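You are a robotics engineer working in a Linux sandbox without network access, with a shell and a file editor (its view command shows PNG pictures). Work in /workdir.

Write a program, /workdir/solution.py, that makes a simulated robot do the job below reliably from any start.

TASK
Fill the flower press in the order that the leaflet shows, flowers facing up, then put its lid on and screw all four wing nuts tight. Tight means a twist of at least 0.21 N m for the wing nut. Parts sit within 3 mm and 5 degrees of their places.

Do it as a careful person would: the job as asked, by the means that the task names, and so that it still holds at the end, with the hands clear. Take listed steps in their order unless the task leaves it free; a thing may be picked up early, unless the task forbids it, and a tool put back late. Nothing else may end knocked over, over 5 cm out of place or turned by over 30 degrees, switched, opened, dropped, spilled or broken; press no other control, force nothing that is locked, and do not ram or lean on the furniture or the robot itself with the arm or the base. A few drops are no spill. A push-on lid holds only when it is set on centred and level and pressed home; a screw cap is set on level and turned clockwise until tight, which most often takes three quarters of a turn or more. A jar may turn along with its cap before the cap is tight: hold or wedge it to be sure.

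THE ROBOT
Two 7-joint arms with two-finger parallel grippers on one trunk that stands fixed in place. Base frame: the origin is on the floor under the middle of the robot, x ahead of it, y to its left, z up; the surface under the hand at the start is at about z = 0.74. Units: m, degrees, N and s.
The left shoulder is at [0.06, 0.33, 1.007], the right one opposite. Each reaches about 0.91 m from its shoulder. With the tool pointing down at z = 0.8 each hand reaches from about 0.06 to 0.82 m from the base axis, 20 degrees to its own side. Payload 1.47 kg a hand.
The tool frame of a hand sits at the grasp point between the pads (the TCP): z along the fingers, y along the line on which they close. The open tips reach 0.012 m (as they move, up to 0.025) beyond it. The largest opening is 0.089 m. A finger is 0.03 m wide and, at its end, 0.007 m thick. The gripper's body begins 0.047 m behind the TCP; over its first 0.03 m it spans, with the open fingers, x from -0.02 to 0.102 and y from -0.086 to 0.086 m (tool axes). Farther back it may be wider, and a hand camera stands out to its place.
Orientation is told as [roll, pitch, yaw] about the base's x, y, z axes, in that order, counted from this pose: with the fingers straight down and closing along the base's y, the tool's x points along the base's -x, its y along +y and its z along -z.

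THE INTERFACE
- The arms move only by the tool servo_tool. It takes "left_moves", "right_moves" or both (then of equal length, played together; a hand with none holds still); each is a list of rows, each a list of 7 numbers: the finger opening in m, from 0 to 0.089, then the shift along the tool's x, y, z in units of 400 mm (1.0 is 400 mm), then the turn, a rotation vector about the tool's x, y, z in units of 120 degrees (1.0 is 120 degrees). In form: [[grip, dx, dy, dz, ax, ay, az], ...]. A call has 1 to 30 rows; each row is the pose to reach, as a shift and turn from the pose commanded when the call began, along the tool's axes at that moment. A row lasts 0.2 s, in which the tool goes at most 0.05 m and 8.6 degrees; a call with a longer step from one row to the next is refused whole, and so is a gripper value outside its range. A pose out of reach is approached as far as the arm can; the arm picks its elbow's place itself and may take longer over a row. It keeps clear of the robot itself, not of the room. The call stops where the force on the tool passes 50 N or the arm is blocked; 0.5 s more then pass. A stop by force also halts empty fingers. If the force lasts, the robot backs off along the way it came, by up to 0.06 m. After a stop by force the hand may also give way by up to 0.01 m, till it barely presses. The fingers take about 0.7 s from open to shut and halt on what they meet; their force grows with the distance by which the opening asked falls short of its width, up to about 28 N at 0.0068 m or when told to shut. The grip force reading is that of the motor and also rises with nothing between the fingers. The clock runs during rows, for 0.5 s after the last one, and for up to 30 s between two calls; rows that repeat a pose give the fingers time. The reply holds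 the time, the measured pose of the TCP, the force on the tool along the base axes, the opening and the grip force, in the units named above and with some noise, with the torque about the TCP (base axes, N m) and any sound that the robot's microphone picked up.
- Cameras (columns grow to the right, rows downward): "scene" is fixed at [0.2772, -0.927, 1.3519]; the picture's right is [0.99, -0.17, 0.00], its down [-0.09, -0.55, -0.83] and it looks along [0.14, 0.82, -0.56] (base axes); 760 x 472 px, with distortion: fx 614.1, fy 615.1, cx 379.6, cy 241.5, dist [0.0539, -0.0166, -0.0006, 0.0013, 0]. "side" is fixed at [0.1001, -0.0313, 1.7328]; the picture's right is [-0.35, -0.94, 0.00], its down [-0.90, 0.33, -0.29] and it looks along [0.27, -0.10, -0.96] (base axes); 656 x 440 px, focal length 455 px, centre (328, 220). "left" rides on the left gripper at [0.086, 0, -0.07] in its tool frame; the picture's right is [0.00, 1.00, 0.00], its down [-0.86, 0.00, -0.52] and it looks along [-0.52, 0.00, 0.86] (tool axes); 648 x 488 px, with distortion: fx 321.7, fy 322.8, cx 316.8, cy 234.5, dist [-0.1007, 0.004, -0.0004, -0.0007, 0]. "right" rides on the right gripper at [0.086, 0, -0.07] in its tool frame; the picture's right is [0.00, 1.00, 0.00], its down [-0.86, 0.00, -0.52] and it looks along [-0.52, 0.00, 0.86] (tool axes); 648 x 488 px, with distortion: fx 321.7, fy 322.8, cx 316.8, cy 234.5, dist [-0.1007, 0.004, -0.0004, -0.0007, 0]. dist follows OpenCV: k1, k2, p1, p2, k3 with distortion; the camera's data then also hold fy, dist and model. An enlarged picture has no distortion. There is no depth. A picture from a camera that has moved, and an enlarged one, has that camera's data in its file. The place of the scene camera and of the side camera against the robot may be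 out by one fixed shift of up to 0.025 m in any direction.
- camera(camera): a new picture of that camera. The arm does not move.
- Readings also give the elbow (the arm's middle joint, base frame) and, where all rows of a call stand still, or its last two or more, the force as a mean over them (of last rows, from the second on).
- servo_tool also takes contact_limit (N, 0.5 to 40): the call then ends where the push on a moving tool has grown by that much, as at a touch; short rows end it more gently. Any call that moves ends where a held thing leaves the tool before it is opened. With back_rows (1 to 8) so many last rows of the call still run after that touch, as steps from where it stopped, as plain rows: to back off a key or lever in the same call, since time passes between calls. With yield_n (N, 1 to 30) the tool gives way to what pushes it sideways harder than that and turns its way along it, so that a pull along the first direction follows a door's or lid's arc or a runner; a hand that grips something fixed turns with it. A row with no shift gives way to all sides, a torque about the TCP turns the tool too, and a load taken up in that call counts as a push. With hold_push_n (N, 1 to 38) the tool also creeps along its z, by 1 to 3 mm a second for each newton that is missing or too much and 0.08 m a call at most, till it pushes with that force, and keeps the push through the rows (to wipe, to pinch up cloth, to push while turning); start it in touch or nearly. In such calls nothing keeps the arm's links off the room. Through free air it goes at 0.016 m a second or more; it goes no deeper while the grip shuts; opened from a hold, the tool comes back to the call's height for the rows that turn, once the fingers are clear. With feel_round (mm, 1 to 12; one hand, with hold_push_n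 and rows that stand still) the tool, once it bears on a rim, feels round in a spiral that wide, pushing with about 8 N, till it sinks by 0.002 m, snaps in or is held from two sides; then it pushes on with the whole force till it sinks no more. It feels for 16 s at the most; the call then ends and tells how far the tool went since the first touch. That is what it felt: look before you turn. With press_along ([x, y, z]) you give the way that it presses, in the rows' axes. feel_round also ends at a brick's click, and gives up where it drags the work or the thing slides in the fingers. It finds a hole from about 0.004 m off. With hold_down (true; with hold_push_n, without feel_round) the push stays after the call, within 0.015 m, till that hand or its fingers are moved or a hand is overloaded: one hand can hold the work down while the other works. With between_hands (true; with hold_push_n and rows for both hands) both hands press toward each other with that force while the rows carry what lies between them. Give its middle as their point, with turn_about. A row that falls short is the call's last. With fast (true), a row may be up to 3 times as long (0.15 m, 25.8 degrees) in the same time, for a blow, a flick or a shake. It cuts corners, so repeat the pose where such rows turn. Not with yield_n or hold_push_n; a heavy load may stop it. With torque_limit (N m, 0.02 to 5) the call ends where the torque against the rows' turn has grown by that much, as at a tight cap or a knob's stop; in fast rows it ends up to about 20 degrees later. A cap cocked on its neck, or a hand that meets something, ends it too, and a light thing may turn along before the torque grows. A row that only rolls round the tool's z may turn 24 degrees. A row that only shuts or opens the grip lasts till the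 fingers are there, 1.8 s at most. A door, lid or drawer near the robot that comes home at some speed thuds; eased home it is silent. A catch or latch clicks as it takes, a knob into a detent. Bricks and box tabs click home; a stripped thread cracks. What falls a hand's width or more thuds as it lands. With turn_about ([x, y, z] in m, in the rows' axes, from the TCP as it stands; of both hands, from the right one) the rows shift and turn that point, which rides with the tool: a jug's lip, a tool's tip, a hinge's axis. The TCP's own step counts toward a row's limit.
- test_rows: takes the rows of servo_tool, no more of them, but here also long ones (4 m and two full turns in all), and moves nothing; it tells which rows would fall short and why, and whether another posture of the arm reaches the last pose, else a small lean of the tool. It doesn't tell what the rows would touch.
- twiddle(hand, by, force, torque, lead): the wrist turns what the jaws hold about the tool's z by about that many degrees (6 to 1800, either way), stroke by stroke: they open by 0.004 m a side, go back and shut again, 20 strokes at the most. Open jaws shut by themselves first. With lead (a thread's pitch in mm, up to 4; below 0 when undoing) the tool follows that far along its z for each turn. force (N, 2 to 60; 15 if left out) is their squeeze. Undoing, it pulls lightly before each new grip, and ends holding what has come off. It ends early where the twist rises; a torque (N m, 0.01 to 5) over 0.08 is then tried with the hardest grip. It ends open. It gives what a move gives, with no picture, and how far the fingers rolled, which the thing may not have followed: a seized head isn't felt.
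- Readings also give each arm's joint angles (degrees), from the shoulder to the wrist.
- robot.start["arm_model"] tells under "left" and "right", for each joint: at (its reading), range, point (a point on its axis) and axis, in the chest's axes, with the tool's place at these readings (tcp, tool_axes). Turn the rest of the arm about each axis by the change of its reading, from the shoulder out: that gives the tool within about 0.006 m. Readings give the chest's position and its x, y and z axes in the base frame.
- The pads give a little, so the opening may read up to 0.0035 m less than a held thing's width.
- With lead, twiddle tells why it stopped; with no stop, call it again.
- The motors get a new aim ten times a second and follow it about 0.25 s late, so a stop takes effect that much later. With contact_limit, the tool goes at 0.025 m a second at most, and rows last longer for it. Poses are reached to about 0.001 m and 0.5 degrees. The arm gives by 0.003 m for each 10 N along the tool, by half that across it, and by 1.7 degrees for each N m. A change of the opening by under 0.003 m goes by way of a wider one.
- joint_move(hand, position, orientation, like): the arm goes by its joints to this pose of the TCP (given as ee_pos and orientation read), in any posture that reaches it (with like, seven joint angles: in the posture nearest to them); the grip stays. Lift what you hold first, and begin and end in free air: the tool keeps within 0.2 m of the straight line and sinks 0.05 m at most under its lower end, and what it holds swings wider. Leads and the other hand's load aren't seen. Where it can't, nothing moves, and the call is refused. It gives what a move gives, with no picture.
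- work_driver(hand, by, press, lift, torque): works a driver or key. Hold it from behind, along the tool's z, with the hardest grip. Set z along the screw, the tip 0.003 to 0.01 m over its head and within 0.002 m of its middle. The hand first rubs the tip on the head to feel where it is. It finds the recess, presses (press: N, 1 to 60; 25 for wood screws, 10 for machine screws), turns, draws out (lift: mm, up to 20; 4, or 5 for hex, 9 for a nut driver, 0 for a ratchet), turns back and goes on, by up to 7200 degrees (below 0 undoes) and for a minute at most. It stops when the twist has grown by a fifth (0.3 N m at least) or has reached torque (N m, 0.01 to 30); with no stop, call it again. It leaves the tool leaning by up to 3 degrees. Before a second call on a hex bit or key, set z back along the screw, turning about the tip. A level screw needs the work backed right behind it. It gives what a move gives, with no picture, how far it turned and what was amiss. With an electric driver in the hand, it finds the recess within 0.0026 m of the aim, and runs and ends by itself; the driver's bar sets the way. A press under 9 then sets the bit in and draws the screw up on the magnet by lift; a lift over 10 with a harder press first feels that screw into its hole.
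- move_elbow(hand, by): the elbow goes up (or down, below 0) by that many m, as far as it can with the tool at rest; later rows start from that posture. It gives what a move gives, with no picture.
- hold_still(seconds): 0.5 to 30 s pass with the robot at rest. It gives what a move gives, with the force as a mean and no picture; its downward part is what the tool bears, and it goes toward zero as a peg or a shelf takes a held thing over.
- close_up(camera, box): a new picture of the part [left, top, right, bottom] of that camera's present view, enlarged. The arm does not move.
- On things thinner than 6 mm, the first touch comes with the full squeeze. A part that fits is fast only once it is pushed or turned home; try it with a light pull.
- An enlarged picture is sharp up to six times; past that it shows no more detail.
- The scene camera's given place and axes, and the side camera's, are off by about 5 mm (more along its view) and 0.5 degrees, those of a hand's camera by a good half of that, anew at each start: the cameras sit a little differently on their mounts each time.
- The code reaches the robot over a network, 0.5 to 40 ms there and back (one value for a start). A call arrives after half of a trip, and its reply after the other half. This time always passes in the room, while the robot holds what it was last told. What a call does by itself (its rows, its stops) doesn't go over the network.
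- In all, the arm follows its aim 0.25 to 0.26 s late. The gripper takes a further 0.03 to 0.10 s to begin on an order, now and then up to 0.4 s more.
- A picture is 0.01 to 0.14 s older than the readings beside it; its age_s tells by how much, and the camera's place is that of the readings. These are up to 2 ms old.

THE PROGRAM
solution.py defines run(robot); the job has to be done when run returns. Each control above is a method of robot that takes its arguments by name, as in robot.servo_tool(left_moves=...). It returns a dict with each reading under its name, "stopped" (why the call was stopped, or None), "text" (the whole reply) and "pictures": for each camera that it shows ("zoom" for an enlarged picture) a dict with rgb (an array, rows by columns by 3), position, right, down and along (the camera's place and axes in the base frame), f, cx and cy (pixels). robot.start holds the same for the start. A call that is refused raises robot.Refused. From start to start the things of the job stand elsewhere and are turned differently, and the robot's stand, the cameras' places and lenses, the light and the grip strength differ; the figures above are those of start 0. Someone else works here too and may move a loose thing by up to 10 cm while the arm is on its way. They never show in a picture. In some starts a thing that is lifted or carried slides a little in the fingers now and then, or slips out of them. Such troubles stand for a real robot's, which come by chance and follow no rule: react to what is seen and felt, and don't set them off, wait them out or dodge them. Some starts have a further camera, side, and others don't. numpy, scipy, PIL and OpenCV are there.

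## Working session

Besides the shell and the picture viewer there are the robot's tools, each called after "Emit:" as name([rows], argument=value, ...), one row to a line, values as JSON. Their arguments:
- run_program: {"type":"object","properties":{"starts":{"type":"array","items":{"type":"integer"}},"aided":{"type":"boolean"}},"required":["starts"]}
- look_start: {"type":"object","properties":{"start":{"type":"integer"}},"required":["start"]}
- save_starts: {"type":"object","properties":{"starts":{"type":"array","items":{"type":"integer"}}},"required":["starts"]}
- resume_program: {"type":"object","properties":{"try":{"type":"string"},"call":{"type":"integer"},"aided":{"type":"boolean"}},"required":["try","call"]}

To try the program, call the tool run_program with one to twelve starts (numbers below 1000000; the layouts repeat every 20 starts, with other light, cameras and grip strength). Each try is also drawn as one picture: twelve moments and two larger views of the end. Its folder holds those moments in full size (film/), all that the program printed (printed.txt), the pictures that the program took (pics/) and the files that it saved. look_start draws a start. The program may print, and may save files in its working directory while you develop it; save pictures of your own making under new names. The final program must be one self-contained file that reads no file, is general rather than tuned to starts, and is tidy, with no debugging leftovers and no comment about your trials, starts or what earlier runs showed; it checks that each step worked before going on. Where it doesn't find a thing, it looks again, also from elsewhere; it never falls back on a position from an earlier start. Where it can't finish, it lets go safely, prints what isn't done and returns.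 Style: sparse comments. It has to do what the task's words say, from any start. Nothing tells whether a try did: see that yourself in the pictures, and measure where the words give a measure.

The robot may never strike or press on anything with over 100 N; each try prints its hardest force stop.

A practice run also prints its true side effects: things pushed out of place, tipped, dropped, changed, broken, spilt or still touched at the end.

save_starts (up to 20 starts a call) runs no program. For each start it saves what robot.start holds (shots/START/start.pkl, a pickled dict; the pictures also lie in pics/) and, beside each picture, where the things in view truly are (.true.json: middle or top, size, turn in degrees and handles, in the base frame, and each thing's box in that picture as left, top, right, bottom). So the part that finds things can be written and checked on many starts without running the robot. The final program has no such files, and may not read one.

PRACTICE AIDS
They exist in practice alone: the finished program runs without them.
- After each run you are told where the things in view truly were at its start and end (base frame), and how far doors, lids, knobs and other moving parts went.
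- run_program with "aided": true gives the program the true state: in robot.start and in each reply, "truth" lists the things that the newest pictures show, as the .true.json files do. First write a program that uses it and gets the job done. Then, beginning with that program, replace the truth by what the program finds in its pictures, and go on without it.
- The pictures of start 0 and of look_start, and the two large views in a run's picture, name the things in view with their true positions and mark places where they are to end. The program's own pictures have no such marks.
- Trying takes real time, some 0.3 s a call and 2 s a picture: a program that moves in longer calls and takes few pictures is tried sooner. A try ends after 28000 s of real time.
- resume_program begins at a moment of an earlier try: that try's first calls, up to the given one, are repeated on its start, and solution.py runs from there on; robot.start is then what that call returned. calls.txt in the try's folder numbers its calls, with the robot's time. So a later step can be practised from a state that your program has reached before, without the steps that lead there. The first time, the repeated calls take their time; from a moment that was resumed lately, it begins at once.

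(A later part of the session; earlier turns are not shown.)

```bash
cd /workdir
python3 - <<'E'
import pickle,cv2,numpy as np
ims=[]
for s in range(6,20):
    d=pickle.load(open(f'/workdir/shots/{s}/start.pkl','rb'))
    im=cv2.cvtColor(d['pictures']['right' if s!=17 else 'left']['rgb'],cv2.COLOR_RGB2BGR)
    im=cv2.resize(im,None,fx=.6,fy=.6,interpolation=cv2.INTER_AREA)
    cv2.putText(im,str(s),(5,25),0,0.8,(0,255,255),2); ims.append(im)
while len(ims)%4: ims.append(ims[0]*0)
cv2.imwrite('/workdir/v/a.png',np.vstack([np.hstack(ims[i:i+4]) for i in range(0,16,4)]))
E
```

```text
(no output)
```

View /workdir/v/a.png

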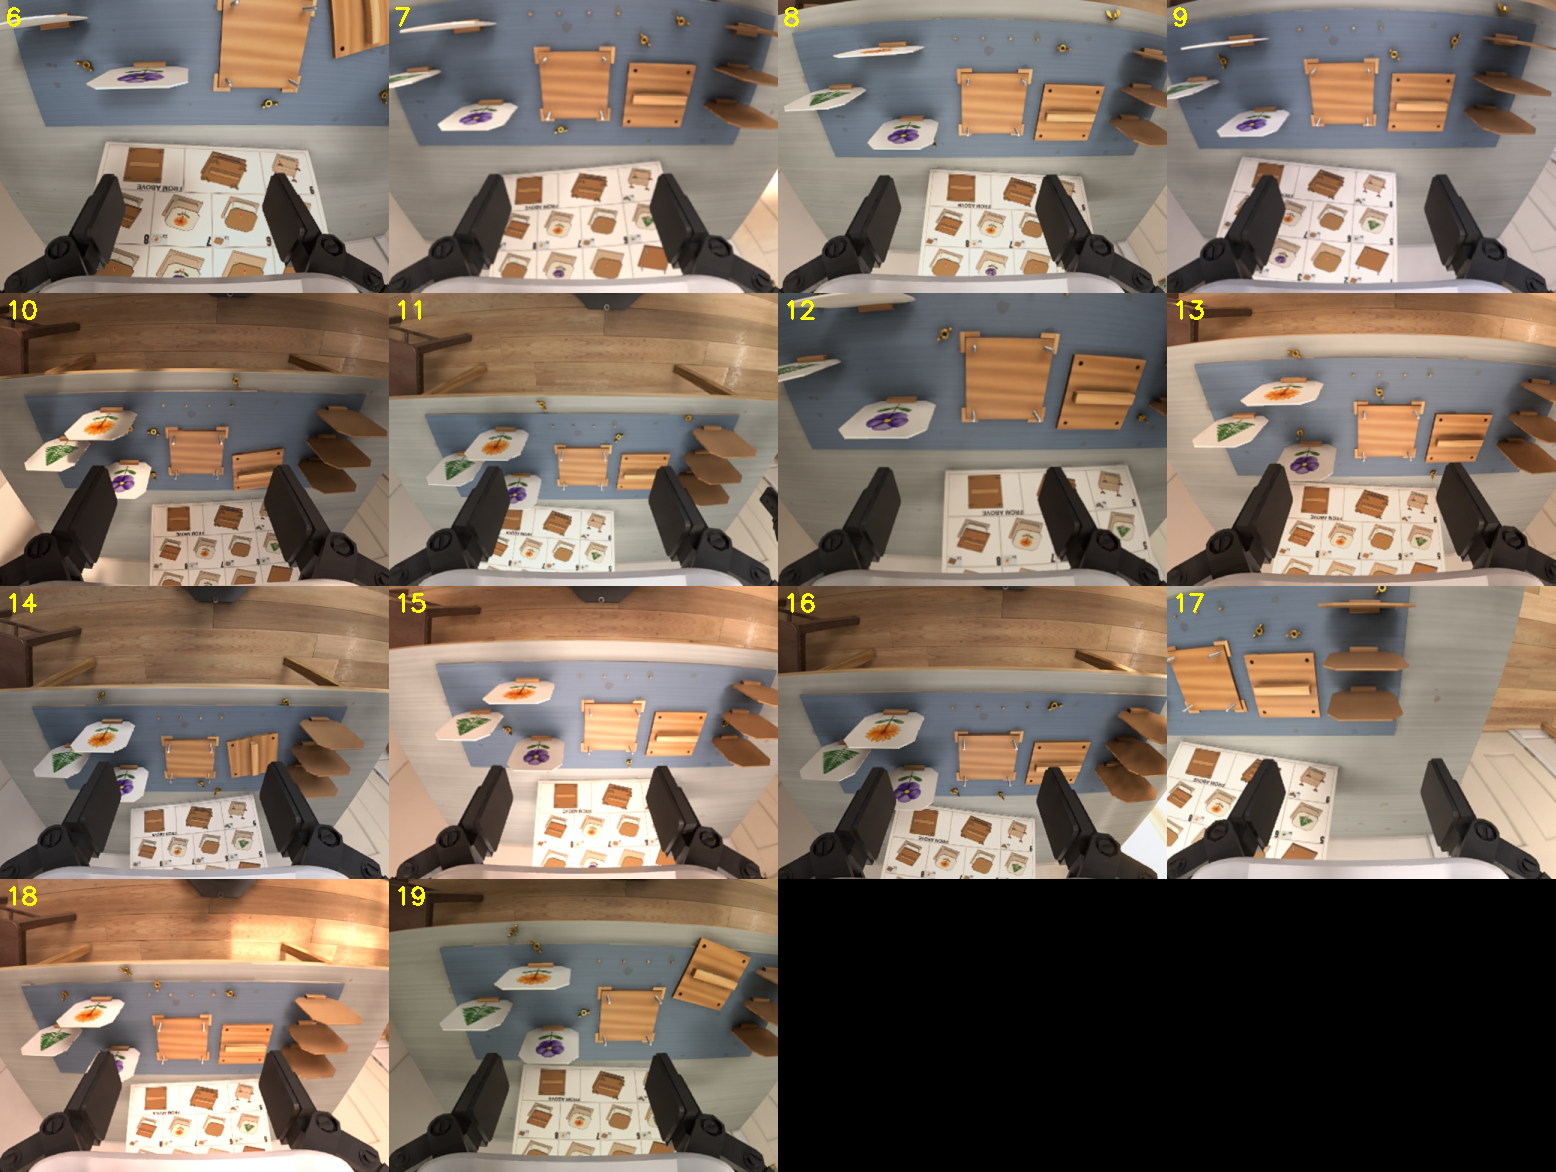

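```bash
cd /workdir && ls -la . dev runs | head -100
```

```text
.:
total 72
drwxr-xr-x  8 agent agent  4096 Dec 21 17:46 .
drwxr-xr-x 22 root  root   4096 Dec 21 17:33 ..
drwxr-xr-x  2 agent agent  4096 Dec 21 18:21 dev
-rw-r--r--  1 agent agent   688 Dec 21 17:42 m.py
-rw-r--r--  1 agent agent  2514 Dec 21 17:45 meas.py
-rw-r--r--  1 agent agent   447 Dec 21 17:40 mont.py
drwxr-xr-x  2 agent agent  4096 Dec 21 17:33 pics
drwxr-xr-x 16 agent agent  4096 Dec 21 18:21 runs
drwxr-xr-x 22 agent agent  4096 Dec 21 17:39 shots
-rw-r--r--  1 agent agent 12656 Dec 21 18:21 solution.py
drwxr-xr-x  3 agent agent  4096 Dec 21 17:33 start0
-rw-r--r--  1 agent agent   624 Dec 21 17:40 summ.py
-rw-r--r--  1 agent agent  1385 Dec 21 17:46 t1.py
drwxr-xr-x  2 agent agent  4096 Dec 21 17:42 v

dev:
total 60
drwxr-xr-x 2 agent agent 4096 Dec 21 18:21 .
drwxr-xr-x 8 agent agent 4096 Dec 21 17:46 ..
-rw-r--r-- 1 agent agent 1534 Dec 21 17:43 e1.py
-rw-r--r-- 1 agent agent 2664 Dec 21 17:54 e2.py
-rw-r--r-- 1 agent agent  998 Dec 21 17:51 e3.py
-rw-r--r-- 1 agent agent 1723 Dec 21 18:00 e4.py
-rw-r--r-- 1 agent agent 1228 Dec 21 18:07 e5.py
-rw-r--r-- 1 agent agent 2897 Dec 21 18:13 e6.py
-rw-r--r-- 1 agent agent 1052 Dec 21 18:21 e7.py
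-rw-r--r-- 1 agent agent 1513 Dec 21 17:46 kin.py
-rw-r--r-- 1 agent agent 2843 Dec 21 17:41 lib0.py
-rw-r--r-- 1 agent agent 4943 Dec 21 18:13 lib1.py
-rw-r--r-- 1 agent agent 5148 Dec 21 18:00 model0.py

runs:
total 64
drwxr-xr-x 16 agent agent 4096 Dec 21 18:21 .
drwxr-xr-x  8 agent agent 4096 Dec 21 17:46 ..
drwxr-xr-x  4 agent agent 4096 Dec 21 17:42 002_start0
drwxr-xr-x  4 agent agent 4096 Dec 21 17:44 003_start0
drwxr-xr-x  4 agent agent 4096 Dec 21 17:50 004_start0
drwxr-xr-x  4 agent agent 4096 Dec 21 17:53 005_start0
drwxr-xr-x  4 agent agent 4096 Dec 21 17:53 005_start21
drwxr-xr-x  4 agent agent 4096 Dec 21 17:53 005_start42
drwxr-xr-x  4 agent agent 4096 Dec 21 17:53 005_start63
drwxr-xr-x  4 agent agent 4096 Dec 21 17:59 006_start0
drwxr-xr-x  4 agent agent 4096 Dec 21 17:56 006_start10
drwxr-xr-x  4 agent agent 4096 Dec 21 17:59 006_start9
drwxr-xr-x  4 agent agent 4096 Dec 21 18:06 007_start0
drwxr-xr-x  4 agent agent 4096 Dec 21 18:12 008_start0
drwxr-xr-x  4 agent agent 4096 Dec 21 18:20 009_start0
drwxr-xr-x  4 agent agent 4096 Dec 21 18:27 010_start0
```

```bash
cd /workdir && cat dev/kin.py dev/lib1.py && cat dev/e2.py
```

```text
import numpy as np
from scipy.spatial.transform import Rotation as Rot
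def rodr(a,t):
    K=np.array([[0,-a[2],a[1]],[a[2],0,-a[0]],[-a[1],a[0],0]])
    return np.eye(3)+np.sin(t)*K+(1-np.cos(t))*K@K
class Kin:
    def __init__(s,start,name):
        m=start['arm_model'][name]; C=np.array(start['chest axes']).T; c=np.array(start['chest position'])
        s.q0=np.radians(m['at']); s.lim=np.radians(m['range'])
        s.P=np.array(m['point'])@C.T+c; s.A=np.array(m['axis'])@C.T; s.A/=np.linalg.norm(s.A,axis=1)[:,None]
        s.t=C@np.array(m['tcp'])+c; s.T=Rot.from_matrix(C@np.array(m['tool_axes']).T).as_matrix()
    def fk(s,q):
        R=np.eye(3); t=np.zeros(3); P=np.zeros((7,3)); A=np.zeros((7,3))
        for i in range(7):
            P[i]=R@s.P[i]+t; A[i]=R@s.A[i]
            M=rodr(s.A[i],q[i]-s.q0[i]); t=t+R@(s.P[i]-M@s.P[i]); R=R@M
        return R@s.t+t,R@s.T,P,A
    def ik(s,p,R,q,it=60,rest=None):
        q=q.copy()
        for k in range(it):
            t,T,P,A=s.fk(q)
            e=np.r_[p-t,0.3*Rot.from_matrix(R@T.T).as_rotvec()]
            if np.linalg.norm(e)<3e-4 and (rest is None or k>15): return q,True
            J=np.vstack([np.cross(A,t-P).T,0.3*A.T])
            Ji=J.T@np.linalg.inv(J@J.T+1e-4*np.eye(6))
            d=Ji@e
            if rest is not None and k<it-10: d+=(np.eye(7)-Ji@J)@(rest-q)*0.2*np.array([1,1,1,1,1,1,0])
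            d*=min(1,0.4/np.abs(d).max())
            q=np.clip(q+d,s.lim[:,0]+0.03,s.lim[:,1]-0.03)
        return q,np.linalg.norm(e)<1e-3
import numpy as np, cv2, pickle, time
from scipy.spatial.transform import Rotation as Rot
np.set_printoptions(precision=4,suppress=True,linewidth=200)
R0 = np.diag([-1., 1., -1.])
X,Y,Z=np.eye(3)
def rot(axis, deg): return Rot.from_rotvec(np.radians(deg)*np.asarray(axis,float)/np.linalg.norm(axis)).as_matrix()
def down(yaw=0): return rot(Z,yaw)@R0
def V(*a): return np.array(a,float)
def ang(A,B): return np.degrees(Rot.from_matrix(A.T@B).magnitude())
LOG=open('log.txt','w')
def log(*a): print(*a,file=LOG,flush=True)
class Arm:
    def __init__(s, robot, name, model):
        s.robot=robot; s.n=name; s.read(robot.start); s.cp=s.p.copy(); s.cR=s.R; s.g=0.089 if s.w>0.08 else 0.0; s.kin=Kin(model,name); s.sg=1 if name=='left' else -1
    def read(s,r):
        n=s.n; s.r=r
        s.p=np.array(r[n+'_ee_pos']); s.R=Rot.from_euler('xyz',r[n+'_orientation'],degrees=True).as_matrix()@R0
        s.w=r[n+'_width']; s.f=np.array(r[n+'_ft_force']); s.q=np.array(r[n+'_joint angles']); s.m=np.array(r[n+'_moment'])
        if r['stopped']: log('STOP',n,r['stopped'][:90])
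        ex=[l for l in r['text'].split('\n') if not l.startswith(('time','left_','right_','chest','left joints','right joints'))]
        ex=[l for l in ex if not l.startswith('stopped') and 'times;' not in l]
        if ex: log('   text:',ex)
        return r
    def sync(s): s.cp=s.p.copy(); s.cR=s.R
    def play(s,poses,g=None,**kw):
        if g is not None: s.g=g
        while poses:
            k=0
            while k<min(30,len(poses)) and ang(s.cR,poses[k][1])<170: k+=1
            part,poses=poses[:k],poses[k:]
            rows=[[float(v) for v in [q[2] if len(q)>2 else s.g,*(s.cR.T@(q[0]-s.cp)/0.4),*(np.degrees(Rot.from_matrix(s.cR.T@q[1]).as_rotvec())/120)]] for q in part]
            s.g=rows[-1][0]
            r=s.read(s.robot.servo_tool(**{s.n+'_moves':rows},**kw)); s.cp,s.cR=np.array(part[-1][0]),part[-1][1]
            if r['stopped'] or 'hold_push_n' in kw: s.sync()
            elif np.linalg.norm(s.f)<3 and np.linalg.norm(s.p-s.cp)<0.004:
                s.cp=s.cp+0.15*(s.p-s.cp)
                s.cR=s.cR@Rot.from_rotvec(0.3*Rot.from_matrix(s.cR.T@s.R).as_rotvec()).as_matrix()
            s.tp,s.tR=part[-1][:2]
            if r['stopped']: break
        return r
    def path(s,p0,R0_,p,R,step=0.045,turn=8):
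        rv=Rot.from_matrix(R0_.T@R).as_rotvec()
        n=max(1,int(np.ceil(max(np.linalg.norm(p-p0)/step,np.degrees(np.linalg.norm(rv))/turn))))
        return [(p0+(p-p0)*i/n, R0_@Rot.from_rotvec(rv*i/n).as_matrix()) for i in range(1,n+1)]
    def go(s,p=None,R=None,g=None,step=0.045,turn=8,hold=0,**kw):
        p=s.cp if p is None else np.asarray(p,float); R=s.cR if R is None else R
        poses=s.path(s.cp,s.cR,p,R,step,turn)
        return s.play(poses+[poses[-1]]*hold,g,**kw)
    def exact(s,p,R=None,g=None,tol=0.0006,tries=3,**kw):
        R=s.cR if R is None else R
        s.go(p,R,g,hold=1,**kw)
        for i in range(tries):
            e=s.p-p
            if np.linalg.norm(e)<tol: break
            t=s.cp-0.7*e
            s.play([(t+V(0,0,0.0015),R),(t,R),(t,R)])
    def grip(s,g): return s.play([(s.cp,s.cR)],g)
    def jump(s,p,R,like=None):
        kw={} if like is None else {'like':[float(v) for v in like]}
        e=Rot.from_matrix(R@R0).as_euler('xyz',degrees=True)
        r=s.read(s.robot.joint_move(hand=s.n,position=[float(v) for v in p],orientation=[float(v) for v in e],**kw)); s.tp,s.tR=p,R; s.cp,s.cR=np.array(p),R; return r
    def st(s,tag=''):
        log(tag,s.n,'t',s.r['time'],'p',s.p,'err',np.round((s.p-s.tp)*1000,1),'rerr',np.round(ang(s.R,s.tR),1),'w',s.w,'f',s.f,'m',s.m,'q',s.q.round().astype(int))
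    def shot(s,name,P=None,half=100):
        if P is None: pic=s.robot.camera(camera=s.n); r=pic; pic=pic['pictures'][s.n]
        else:
            c=dict(position=s.p+s.R@V(0.086,0,-0.07),right=s.R@Y,down=s.R@V(-0.856,0,-0.517),along=s.R@V(-0.517,0,0.856),f=321.7,cx=316.8,cy=234.5)
            u,v=project(c,np.array(P))[0]; u=np.clip(u,half,648-half); v=np.clip(v,half*.75,488-half*.75)
            r=s.robot.close_up(camera=s.n,box=[int(u-half),int(v-half*0.75),int(u+half),int(v+half*0.75)]); pic=r['pictures']['zoom']
        save(name,pic); return r
def save(name,pic):
    cv2.imwrite(name+'.png',cv2.cvtColor(pic['rgb'],cv2.COLOR_RGB2BGR))
    pickle.dump(pic,open(name+'.pkl','wb'))
def project(pic,P):
    d=np.atleast_2d(P)-pic['position']
    z=d@pic['along']; x=d@pic['right']/z; y=d@pic['down']/z
    if 'dist' in pic and pic['dist'] is not None:
        k1,k2,p1,p2,k3=pic['dist']; r2=x*x+y*y; k=1+k1*r2+k2*r2*r2+k3*r2**3
        x,y=x*k+2*p1*x*y+p2*(r2+2*x*x),y*k+p1*(r2+2*y*y)+2*p2*x*y
    return np.stack([pic['f']*x+pic['cx'],pic.get('fy',pic['f'])*y+pic['cy']],-1)
def tr(r,word=''):
    for t in r.get('truth',[]):
        if word in t['name'] and (t['tilt']<80 or 'nut' in word): log('   T',t['name'],t['centre'],t['yaw'],t['tilt'],t['foot_top_z'])
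TIP=0.023
REST=np.radians([0,0,0,90,0,60,0.])
def sheet(A,B,S,C,top,thick,al,tag):
    sg=A.sg
    a=np.radians(al); z=V(0,-sg*np.cos(a),-np.sin(a)); x=V(0,-sg*np.sin(a),np.cos(a)); R=np.stack([x,np.cross(z,x),z],1)
    off=V(0,sg*0.048,0)-TIP*z
    pre=S+off+V(0,sg*0.035,0)
    q,ok=A.kin.ik(pre+V(0,0,0.14),R,np.radians([-50,40,20,100,35,85,-140]),rest=REST)
    A.go([A.p[0],A.p[1],max(A.p[2],1.0)],g=0.02)
    A.jump(pre+V(0,0,0.14),R,np.degrees(q)); A.st('jump')
    B.go(V(C[0]-0.02,C[1]-sg*0.14,1.0),g=0.089); 
    B.jump(V(C[0]-0.02,C[1]-sg*0.07,1.0),R0,[40,0,0,100,0,70,-140]); B.st()
    A.go(pre,R); A.st('pre')
    A.go(S+off,R,step=0.01,hold=1); A.st('in')
    A.grip(0); A.st('shut')
    off=A.p-S; off[0]=0
    A.go(A.cp+V(0,0,0.03),step=0.01)
    A.go(A.cp+V(0,0,0.12)); 
    th=25
    Rl=rot(X,sg*th)@rot(Y,90)
    low=V(C[0],C[1]-sg*0.059,top+0.0015)+Rl@V(-thick/2,0,0)
    pl=low+Rl@(off+V(0,sg*0.06,0))
    A.go(pl+V(0,0,0.14),Rl@R); A.st('over')
    A.go(pl+V(0,sg*0.007,0.04),Rl@R)
    A.go(pl+V(0,sg*0.007,0.003),Rl@R,step=0.008)
    A.exact(pl,Rl@R,step=0.003,tol=0.0008,tries=2); A.st('down')
    tr(B.shot(tag+'a',C,130),tag[0]=='c' and 'card' or 'blotter')
    lower=1 if A.R[2,1]<0 else -1
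    w=0.018
    R1=A.cR
    z2=V(0,-sg*np.cos(np.pi/4),-np.sin(np.pi/4)); R2=np.stack([X,np.cross(z2,X),z2],1)
    th0=np.radians(th); poses=[]
    rv=Rot.from_matrix(R1.T@R2).as_rotvec(); n=12
    th1=np.arcsin((max(0.768,top+0.005)-top)/0.12)
    for i in range(1,n+1):
        k=i/n; Ri=R1@Rot.from_rotvec(rv*min(1,k*1.5)).as_matrix(); t=th0+(th1-th0)*k
        E=V(C[0],C[1]-sg*0.059+sg*0.12*np.cos(t),top+0.12*np.sin(t))
        ov=0.012+(0.004-0.012)*k
        d=Ri[:,2].copy(); d[0]=0; d/=np.linalg.norm(d)
        F=E+d*ov; wi=thick+(w-thick)*min(1,k*2)
        poses.append((F-Ri@V(0,lower*wi/2,TIP),Ri,wi))
    A.play(poses); A.st('low');  tr(B.shot(tag+'c',C,130),tag[0]=='c' and 'card' or 'blotter')
    A.go(A.cp+V(0,sg*0.010,0),step=0.002); A.st('out')
    A.go(A.cp+V(0,sg*0.01,0.03),step=0.015)
    tr(B.shot(tag+'d',C,130),tag[0]=='c' and 'card' or 'blotter')
    A.go(A.cp+V(0,sg*0.05,0.2))
def things(r,word): return [t for t in r['truth'] if word in t['name']]
def run(robot):
    t0=time.time(); s0=robot.start
    L,R=Arm(robot,'left',robot.start),Arm(robot,'right',robot.start)
    C=V(*things(s0,'base')[0]['centre']); C[2]=0.758
    top=0.758
    for i,(cx,b) in enumerate(((0.03,(0.0345,-0.175)),(-0.045,(-0.0405,-0.315)),(-0.12,(-0.1155,-0.19)))):
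        sheet(L,R,C+V(cx,0.325,0.05),C,top,0.003,8,'c%d'%i); top+=0.003
        sheet(R,L,C+V(*b,0.05),C,top,0.002,22,'b%d'%i); top+=0.002
    log('real',time.time()-t0)
```

```bash
cd /workdir && cat dev/e4.py dev/e5.py dev/e6.py; cat m.py meas.py summ.py; ls shots/0 shots/0/pics; cat shots/0/pics/000_scene.true.json | head -80
```

```text
TIP=0.023
def things(r,word): return [t for t in r['truth'] if word in t['name']]
def run(robot):
    t0=time.time(); s0=robot.start
    M=pickle.loads(MODEL)
    L,R=Arm(robot,'left',M),Arm(robot,'right',M)
    C=V(0.48,-0.185,0.757); lid=V(0.5,-0.017,0.757)
    L.go(V(0.45,0.15,1.05),g=0.089)
    # lid: bar along y, close along x
    Rl=down(90)
    q,ok=R.kin.ik(lid+V(0,0,0.2),Rl,np.radians([20,20,0,100,0,70,-60]))
    R.jump(lid+V(0,0,0.2),Rl,np.degrees(q)); R.st('jump')
    R.go(lid+V(0,0,0.08),g=0.04)
    R.shot('lid0',lid,150)
    R.exact(lid+V(0,0,0.003+TIP),step=0.02); R.st('at lid')
    R.grip(0); R.st('shut'); off=R.p-lid; off[0]=0
    R.go(R.cp+V(0,0,0.07),step=0.02); R.st('up')
    R.go(V(C[0],C[1],0.80)+off+V(0,0,0.009))
    R.exact(V(C[0],C[1],0.792)+off+V(0,0,0.009),tol=0.0005); R.st('over')
    R.shot('lid1')
    L.jump(V(C[0]-0.06,C[1]+0.17,0.93),rot(Z,-60)@rot(Y,-15)@R0,[40,0,0,100,0,70,-140]) if False else None
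    R.go(V(C[0],C[1],0.768)+off+V(0,0,0.009),step=0.002,contact_limit=5); R.st('down')
    tr(R.shot('lid2'),'lid')
    R.grip(0.04); R.go(R.cp+V(0,0,0.1)); tr(R.shot('lid3'),'')
    # nut
    n=V(0.419,-0.291,0.748); yaw=136-180
    R.go(n+V(0,0,0.15),down(yaw+180),g=0.02); R.st('nut over')
    R.go(n+V(0,0,0.06)); R.shot('nut0',n,60)
    R.exact(n+V(0,0,0.0095+TIP),step=0.01,tol=0.0005); R.st('at nut')
    R.grip(0); R.st('shut'); R.shot('nut1',n,60)
    R.go(R.cp+V(0,0,0.06),step=0.02); R.st('up'); tr(R.shot('nut2',R.p+V(0,0,-0.03),60),'nut')
    b=V(C[0]-0.054,C[1]-0.054,0.788)
    R.go(b+V(0,0,0.04+TIP),down(175)); R.st('over bolt')
    R.exact(b+V(0,0,0.012+TIP),step=0.01,tol=0.0005); R.st('at bolt'); tr(R.shot('nut3',b,60),'nut')
    log('real',time.time()-t0)
TIP=0.023
def run(robot):
    t0=time.time(); s0=robot.start
    tr(s0,'nut')
    M=pickle.loads(MODEL)
    L,R=Arm(robot,'left',M),Arm(robot,'right',M)
    b=V(0.426,-0.239,0.788)
    def nut():
        r=R.shot('n%d'%int(R.r['time']),b,60)
        for t in r['truth']:
            if 'nut' in t['name'] and np.hypot(*(V(*t['centre'])-b)[:2])<0.02: log('    nut',t)
    R.go(R=down(175+100),turn=20)
    R.go(R.cp+V(0,0,-0.008),step=0.001,contact_limit=3); R.st('touch'); nut()
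    def turn(a,dz=0,**kw):
        n=int(np.ceil(abs(a)/22.5)); p,Q=R.cp,R.cR
        rows=[[R.g,0,0,dz*(i+1)/n/0.4,0,0,a*(i+1)/n/120] for i in range(n)]
        r=R.read(robot.servo_tool(right_moves=rows,**kw))
        R.cp=p+V(0,0,-dz); R.cR=Q@rot(Z,a); R.tp,R.tR=R.cp,R.cR
        if r['stopped'] or 'hold_push_n' in kw: R.sync(); R.cp[:2]=p[:2]
        return r
    for i in range(16):
        r=turn(180,0.0005,torque_limit=0.12,**({'hold_push_n':4} if i<2 else {})); R.st('turn %d'%i)
        if i<3 or r['stopped']: nut()
        if r['stopped']: break
        R.grip(0.038); turn(-180); R.grip(0); R.st('regrip')
    for i in range(8):
        turn(4); R.st('more')
        if abs(R.m[2])>0.3: break
    nut()
    log('real',time.time()-t0)
TIP=0.023
def run(robot):
    t0=time.time(); s0=robot.start
    def stack(r,tag):
        log('  S',tag,' | '.join('%s %d,%d,%d y%d t%d'%(t['name'].split()[-1][:4],*np.round((V(*t['centre'])-V(0.48,-0.185,0.757))*1000),t['yaw'],t['tilt']) for t in r['truth'] if np.hypot(t['centre'][0]-0.48,t['centre'][1]+0.185)<0.09 and 'board' not in t['name']))
    stack(s0,'start')
    M=pickle.loads(MODEL)
    L,R=Arm(robot,'left',M),Arm(robot,'right',M)
    L.jump(V(0.45,0.1,1.05),R0,[40,0,0,100,0,70,-140])
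    def look(tag): stack(robot.camera(camera='scene'),tag)
    def turn(a,dz=0,regrip=False,**kw):
        n=int(np.ceil(abs(a)/22.5)); p,Q=R.cp,R.cR
        rows=[]; a0=0
        if regrip:
            a0=-180
            rows=[[0.038,0,0,0,0,0,0]]+[[0.038,0,0,0,0,0,-22.5*(i+1)/120] for i in range(8)]+[[0,0,0,0,0,0,-1.5]]
        rows+=[[0,0,0,dz*(i+1)/n/0.4,0,0,(a0+a*(i+1)/n)/120] for i in range(n)]
        r=R.read(robot.servo_tool(right_moves=rows,**kw)); R.g=0
        R.cp=p+V(0,0,-dz); R.cR=Q@rot(Z,a+a0); R.tp,R.tR=R.cp,R.cR
        if r['stopped'] or 'hold_push_n' in kw: R.sync(); R.cp[:2]=p[:2]
        return r
    def yaw(): return np.degrees(np.arctan2(-R.R[1,0],-R.R[0,0]))
    B=[V(0.426,-0.239,0.788),V(0.534,-0.131,0.788),V(0.534,-0.239,0.788),V(0.426,-0.131,0.788)]
    N=[None,(V(0.484,-0.317,0.748),111),(V(0.605,-0.035,0.748),225),(V(0.356,0.052,0.748),254)]
    state=[]
    def spin(y):
        d=(y-yaw()+180)%360-180
        return down(y)
    for b,n in zip(B,N):
        if n:
            R.go(n[0]+V(0,0,0.12),down(200),g=0.02); R.go(n[0]+V(0,0,0.06),down(n[1]))
            R.exact(n[0]+V(0,0,0.0095+TIP),step=0.01); R.grip(0); R.st('shut')
            R.go(R.cp+V(0,0,0.07),step=0.02); R.go(b+V(0,0,0.04+TIP),down(200)); R.go(R=down(275),turn=20)
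            R.exact(b+V(0,0,0.012+TIP),step=0.01)
        else: R.go(R=down(275),turn=20)
        R.go(R.cp+V(0,0,-0.008),step=0.001,contact_limit=3); R.st('touch')
        turn(180,0.0005,torque_limit=0.12,hold_push_n=4); R.st('first')
        for i in range(9 if n is None else 14):
            r=turn(180,0.0005,True,torque_limit=0.12); R.st('turn %d'%i)
            if r['stopped']: break
        state.append((R.p[2],yaw())); R.grip(0.02); R.go(R.cp+V(0,0,0.05)); look('down')
        R.go(R=down(200),turn=20)
    for rnd in range(2):
      for k,b in enumerate(B):
        z,y=state[k]; y=190+(y-190)%180 if (y-190)%180<110 else 190+(y-190)%180-180
        R.go(V(b[0],b[1],z+0.04),down(y),g=0.02); R.go(V(b[0],b[1],z),step=0.015); R.grip(0); R.st('take')
        for i in range(4):
            r=turn(150 if i==0 else 180,0.0004,i>0,torque_limit=0.3); R.st('tight')
            if r['stopped']: break
        for i in range(3):
            turn(3); R.st('more')
        state[k]=(R.p[2],yaw()); R.grip(0.02); R.go(R.cp+V(0,0,0.05)); look('tight'); R.go(R=down(200),turn=20)
    log('real',time.time()-t0)
import sys,cv2,numpy as np
# usage: m.py out cols scale files...
out=sys.argv[1]; cols=int(sys.argv[2]); sc=float(sys.argv[3])
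ims=[]
for f in sys.argv[4:]:
    im=cv2.imread(f); im=cv2.resize(im,None,fx=sc,fy=sc,interpolation=cv2.INTER_AREA if sc<1 else cv2.INTER_CUBIC)
    cv2.putText(im,'/'.join(f.split('/')[-3:]).replace('pics/','').replace('runs/','')[-34:],(3,14),0,0.45,(0,255,255),1); ims.append(im)
H=max(i.shape[0] for i in ims); W=max(i.shape[1] for i in ims)
ims=[cv2.copyMakeBorder(i,0,H-i.shape[0],0,W-i.shape[1],0) for i in ims]
while len(ims)%cols: ims.append(np.zeros_like(ims[0]))
cv2.imwrite(out,np.vstack([np.hstack(ims[i:i+cols]) for i in range(0,len(ims),cols)]))
import pickle,numpy as np,sys
sys.path.insert(0,'dev')
from lib0 import *
np.set_printoptions(precision=4,suppress=True)
def ray(p,u,v):
    return p['along']+p['right']*(u-p['cx'])/p['f']+p['down']*(v-p['cy'])/p['f']
def hit(p,u,v,n,P0):
    d=ray(p,u,v); n=np.array(n,float); return p['position']+d*((np.array(P0)-p['position'])@n)/(d@n)
def ld(f): return pickle.load(open(f+'.pkl','rb'))
if __name__=='__main__':
    p=ld('runs/003_start0/x_cardz'); o=np.array([583,0])
    print('card')
    for uv in [(790,121),(971,121),(1023,155),(1060,336),(1008,400),(754,400),(701,336),(737,155),(821,108),(938,108),(821,127),(938,127),(822,139),(938,139)]:
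        u,v=(np.array(uv)-o)/0.9; print(uv,hit(p,u,v,[1,0,0],[0.3585,0,0])-[0.36,0.14,0.808], hit(p,u,v,[0,0,1],[0,0,0.748])-[0.36,0.14,0.748])
    p=ld('runs/003_start0/x_lid'); print('lid')
    for z in (0.755,0.757,0.759):
      print(z,[hit(p,*(np.array(uv)/0.9),[0,0,1],[0,0,z])[:2]-[0.5,-0.017] for uv in [(78,22),(510,22),(466,371),(152,371),(127,68),(464,67),(177,346),(438,346),(114,68),(140,68)]])
    print([hit(p,*(np.array(uv)/0.9),[0,0,1],[0,0,0.773])[:2]-[0.5,-0.017] for uv in [(136,217),(462,217),(459,265),(141,265)]])
    p=ld('runs/002_start0/x_basez'); o=np.array([648,0]); print('base')
    for z in (0.755,0.757,0.759):
      print(z,[hit(p,*(np.array(uv)-o),[0,0,1],[0,0,z])[:2]-[0.48,-0.185] for uv in [(739,36),(1215,37),(1153,401),(803,401),(789,82),(1164,83),(829,376),(1120,377)]])
    print([hit(p,*(np.array(uv)-o),[0,0,1],[0,0,0.788])[:2]-[0.48,-0.185] for uv in [(756,115),(1197,115),(814,436),(1136,436)]])
    p=ld('runs/003_start0/x_gripz'); o=np.array([583,439]); print('grip')
    R=rot('z',25)@R0; T=np.array([0.6203,0.0007,1.05])
    for xx,uv in [(0.015,(866,492)),(0.015,(878,492)),(0.015,(883,492)),(0.015,(895,492)),(0.008,(854,508)),(0.008,(907,508)),(0.015,(878,562)),(0.015,(912,568)),(0.015,(920,588)),(0.005,(975,603)),(0.005,(785,603)),(0.005,(972,630)),(0.02,(976,650)),(0.02,(786,650)),(0.02,(972,790)),(0,(948,830)),(0,(812,830)),(0,(977,820)),(0,(977,855))]:
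        u,v=(np.array(uv)-o)/0.9; print(uv,R.T@(hit(p,u,v,R[:,0],T+R[:,0]*xx)-T))
    p=ld('runs/003_start0/x_gripside'); o=np.array([0,878]); print('side')
    R=rot('z',-43.3)@R0; T=np.array([0.6194,0.0002,1.05])
    for yy,uv in [(0,(266,932)),(0,(328,932)),(0,(228,1100)),(0,(366,1100)),(0,(196,1120)),(0,(196,1185)),(0,(500,1142)),(0,(476,1102)),(0,(455,1177))]:
        u,v=(np.array(uv)-o)/0.9; print(uv,R.T@(hit(p,u,v,R[:,1],T+R[:,1]*yy)-T))
import json,pickle,glob,sys
for s in range(20):
    d=pickle.load(open(f'shots/{s}/start.pkl','rb'))
    th={}
    for f in glob.glob(f'shots/{s}/pics/*.true.json'):
        for t in json.load(open(f))['things']:
            th[(t['name'],tuple(t['centre']))]=t
    print('==',s,list(d['pictures']),d['left_ee_pos'],d['right_ee_pos'],d['left_orientation'],d['right_orientation'],d['chest position'], d['pictures']['scene']['position'], d['pictures']['right']['rgb'].shape, d['pictures']['right']['f'])
    for k in sorted(th):
        t=th[k]; print('   ',t['name'],t['centre'],t['size'],t['yaw'],t['tilt'],t['foot_top_z'])
shots/0:
pics
start.pkl

shots/0/pics:
000_left.json
000_left.png
000_left.true.json
000_right.json
000_right.png
000_right.true.json
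000_scene.json
000_scene.png
000_scene.true.json
000_side.json
000_side.png
000_side.true.json
{"time_s": 0.0, "things": [{"name": "corrugated card", "centre": [0.36, 0.14, 0.808], "size": [0.12, 0.12, 0.003], "yaw": -90.0, "tilt": 90, "foot_top_z": [0.748, 0.868], "box": [317, 138, 326, 212]}, {"name": "pansy blotter", "centre": [0.514, -0.36, 0.808], "size": [0.12, 0.12, 0.002], "yaw": -90.0, "tilt": 91, "foot_top_z": [0.748, 0.868], "box": [460, 282, 494, 393]}, {"name": "corrugated card", "centre": [0.435, 0.14, 0.808], "size": [0.12, 0.12, 0.003], "yaw": -90.0, "tilt": 90, "foot_top_z": [0.748, 0.868], "box": [354, 135, 365, 208]}, {"name": "fern blotter", "centre": [0.439, -0.5, 0.808], "size": [0.12, 0.12, 0.002], "yaw": -90.0, "tilt": 91, "foot_top_z": [0.748, 0.868], "box": [433, 364, 468, 483]}, {"name": "corrugated card", "centre": [0.51, 0.14, 0.808], "size": [0.12, 0.12, 0.003], "yaw": -90.0, "tilt": 90, "foot_top_z": [0.748, 0.868], "box": [390, 132, 405, 205]}, {"name": "marigold blotter", "centre": [0.364, -0.375, 0.808], "size": [0.12, 0.12, 0.002], "yaw": -90.0, "tilt": 91, "foot_top_z": [0.748, 0.868], "box": [355, 301, 373, 418]}, {"name": "flower press lid", "centre": [0.5, -0.017, 0.76], "size": [0.132, 0.132, 0.025], "yaw": -90.0, "tilt": 0, "foot_top_z": [0.748, 0.773], "box": [367, 210, 453, 260]}, {"name": "wing nut", "centre": [0.484, -0.317, 0.756], "size": [0.03, 0.013, 0.017], "yaw": 111.0, "tilt": 0, "foot_top_z": [0.748, 0.765], "box": [435, 336, 450, 354]}, {"name": "wing nut", "centre": [0.605, -0.035, 0.756], "size": [0.03, 0.013, 0.017], "yaw": -135.0, "tilt": 0, "foot_top_z": [0.748, 0.765], "box": [462, 225, 472, 238]}, {"name": "wing nut", "centre": [0.356, 0.052, 0.756], "size": [0.03, 0.013, 0.017], "yaw": -106.0, "tilt": 0, "foot_top_z":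 [0.748, 0.765], "box": [321, 213, 329, 226]}, {"name": "wing nut", "centre": [0.419, -0.291, 0.756], "size": [0.03, 0.013, 0.017], "yaw": 136.0, "tilt": 0, "foot_top_z": [0.748, 0.765], "box": [384, 331, 403, 347]}, {"name": "flower press base", "centre": [0.48, -0.185, 0.768], "size": [0.132, 0.132, 0.04], "yaw": -90.0, "tilt": 0, "foot_top_z": [0.748, 0.788], "box": [371, 251, 463, 324]}, {"name": "flower press drawing board", "centre": [0.47, -0.185, 0.75], "size": [0.8, 0.3, 0.02], "yaw": -90.0, "tilt": 0, "foot_top_z": [0.74, 0.76], "box": [300, 174, 617, 484]}]}
```

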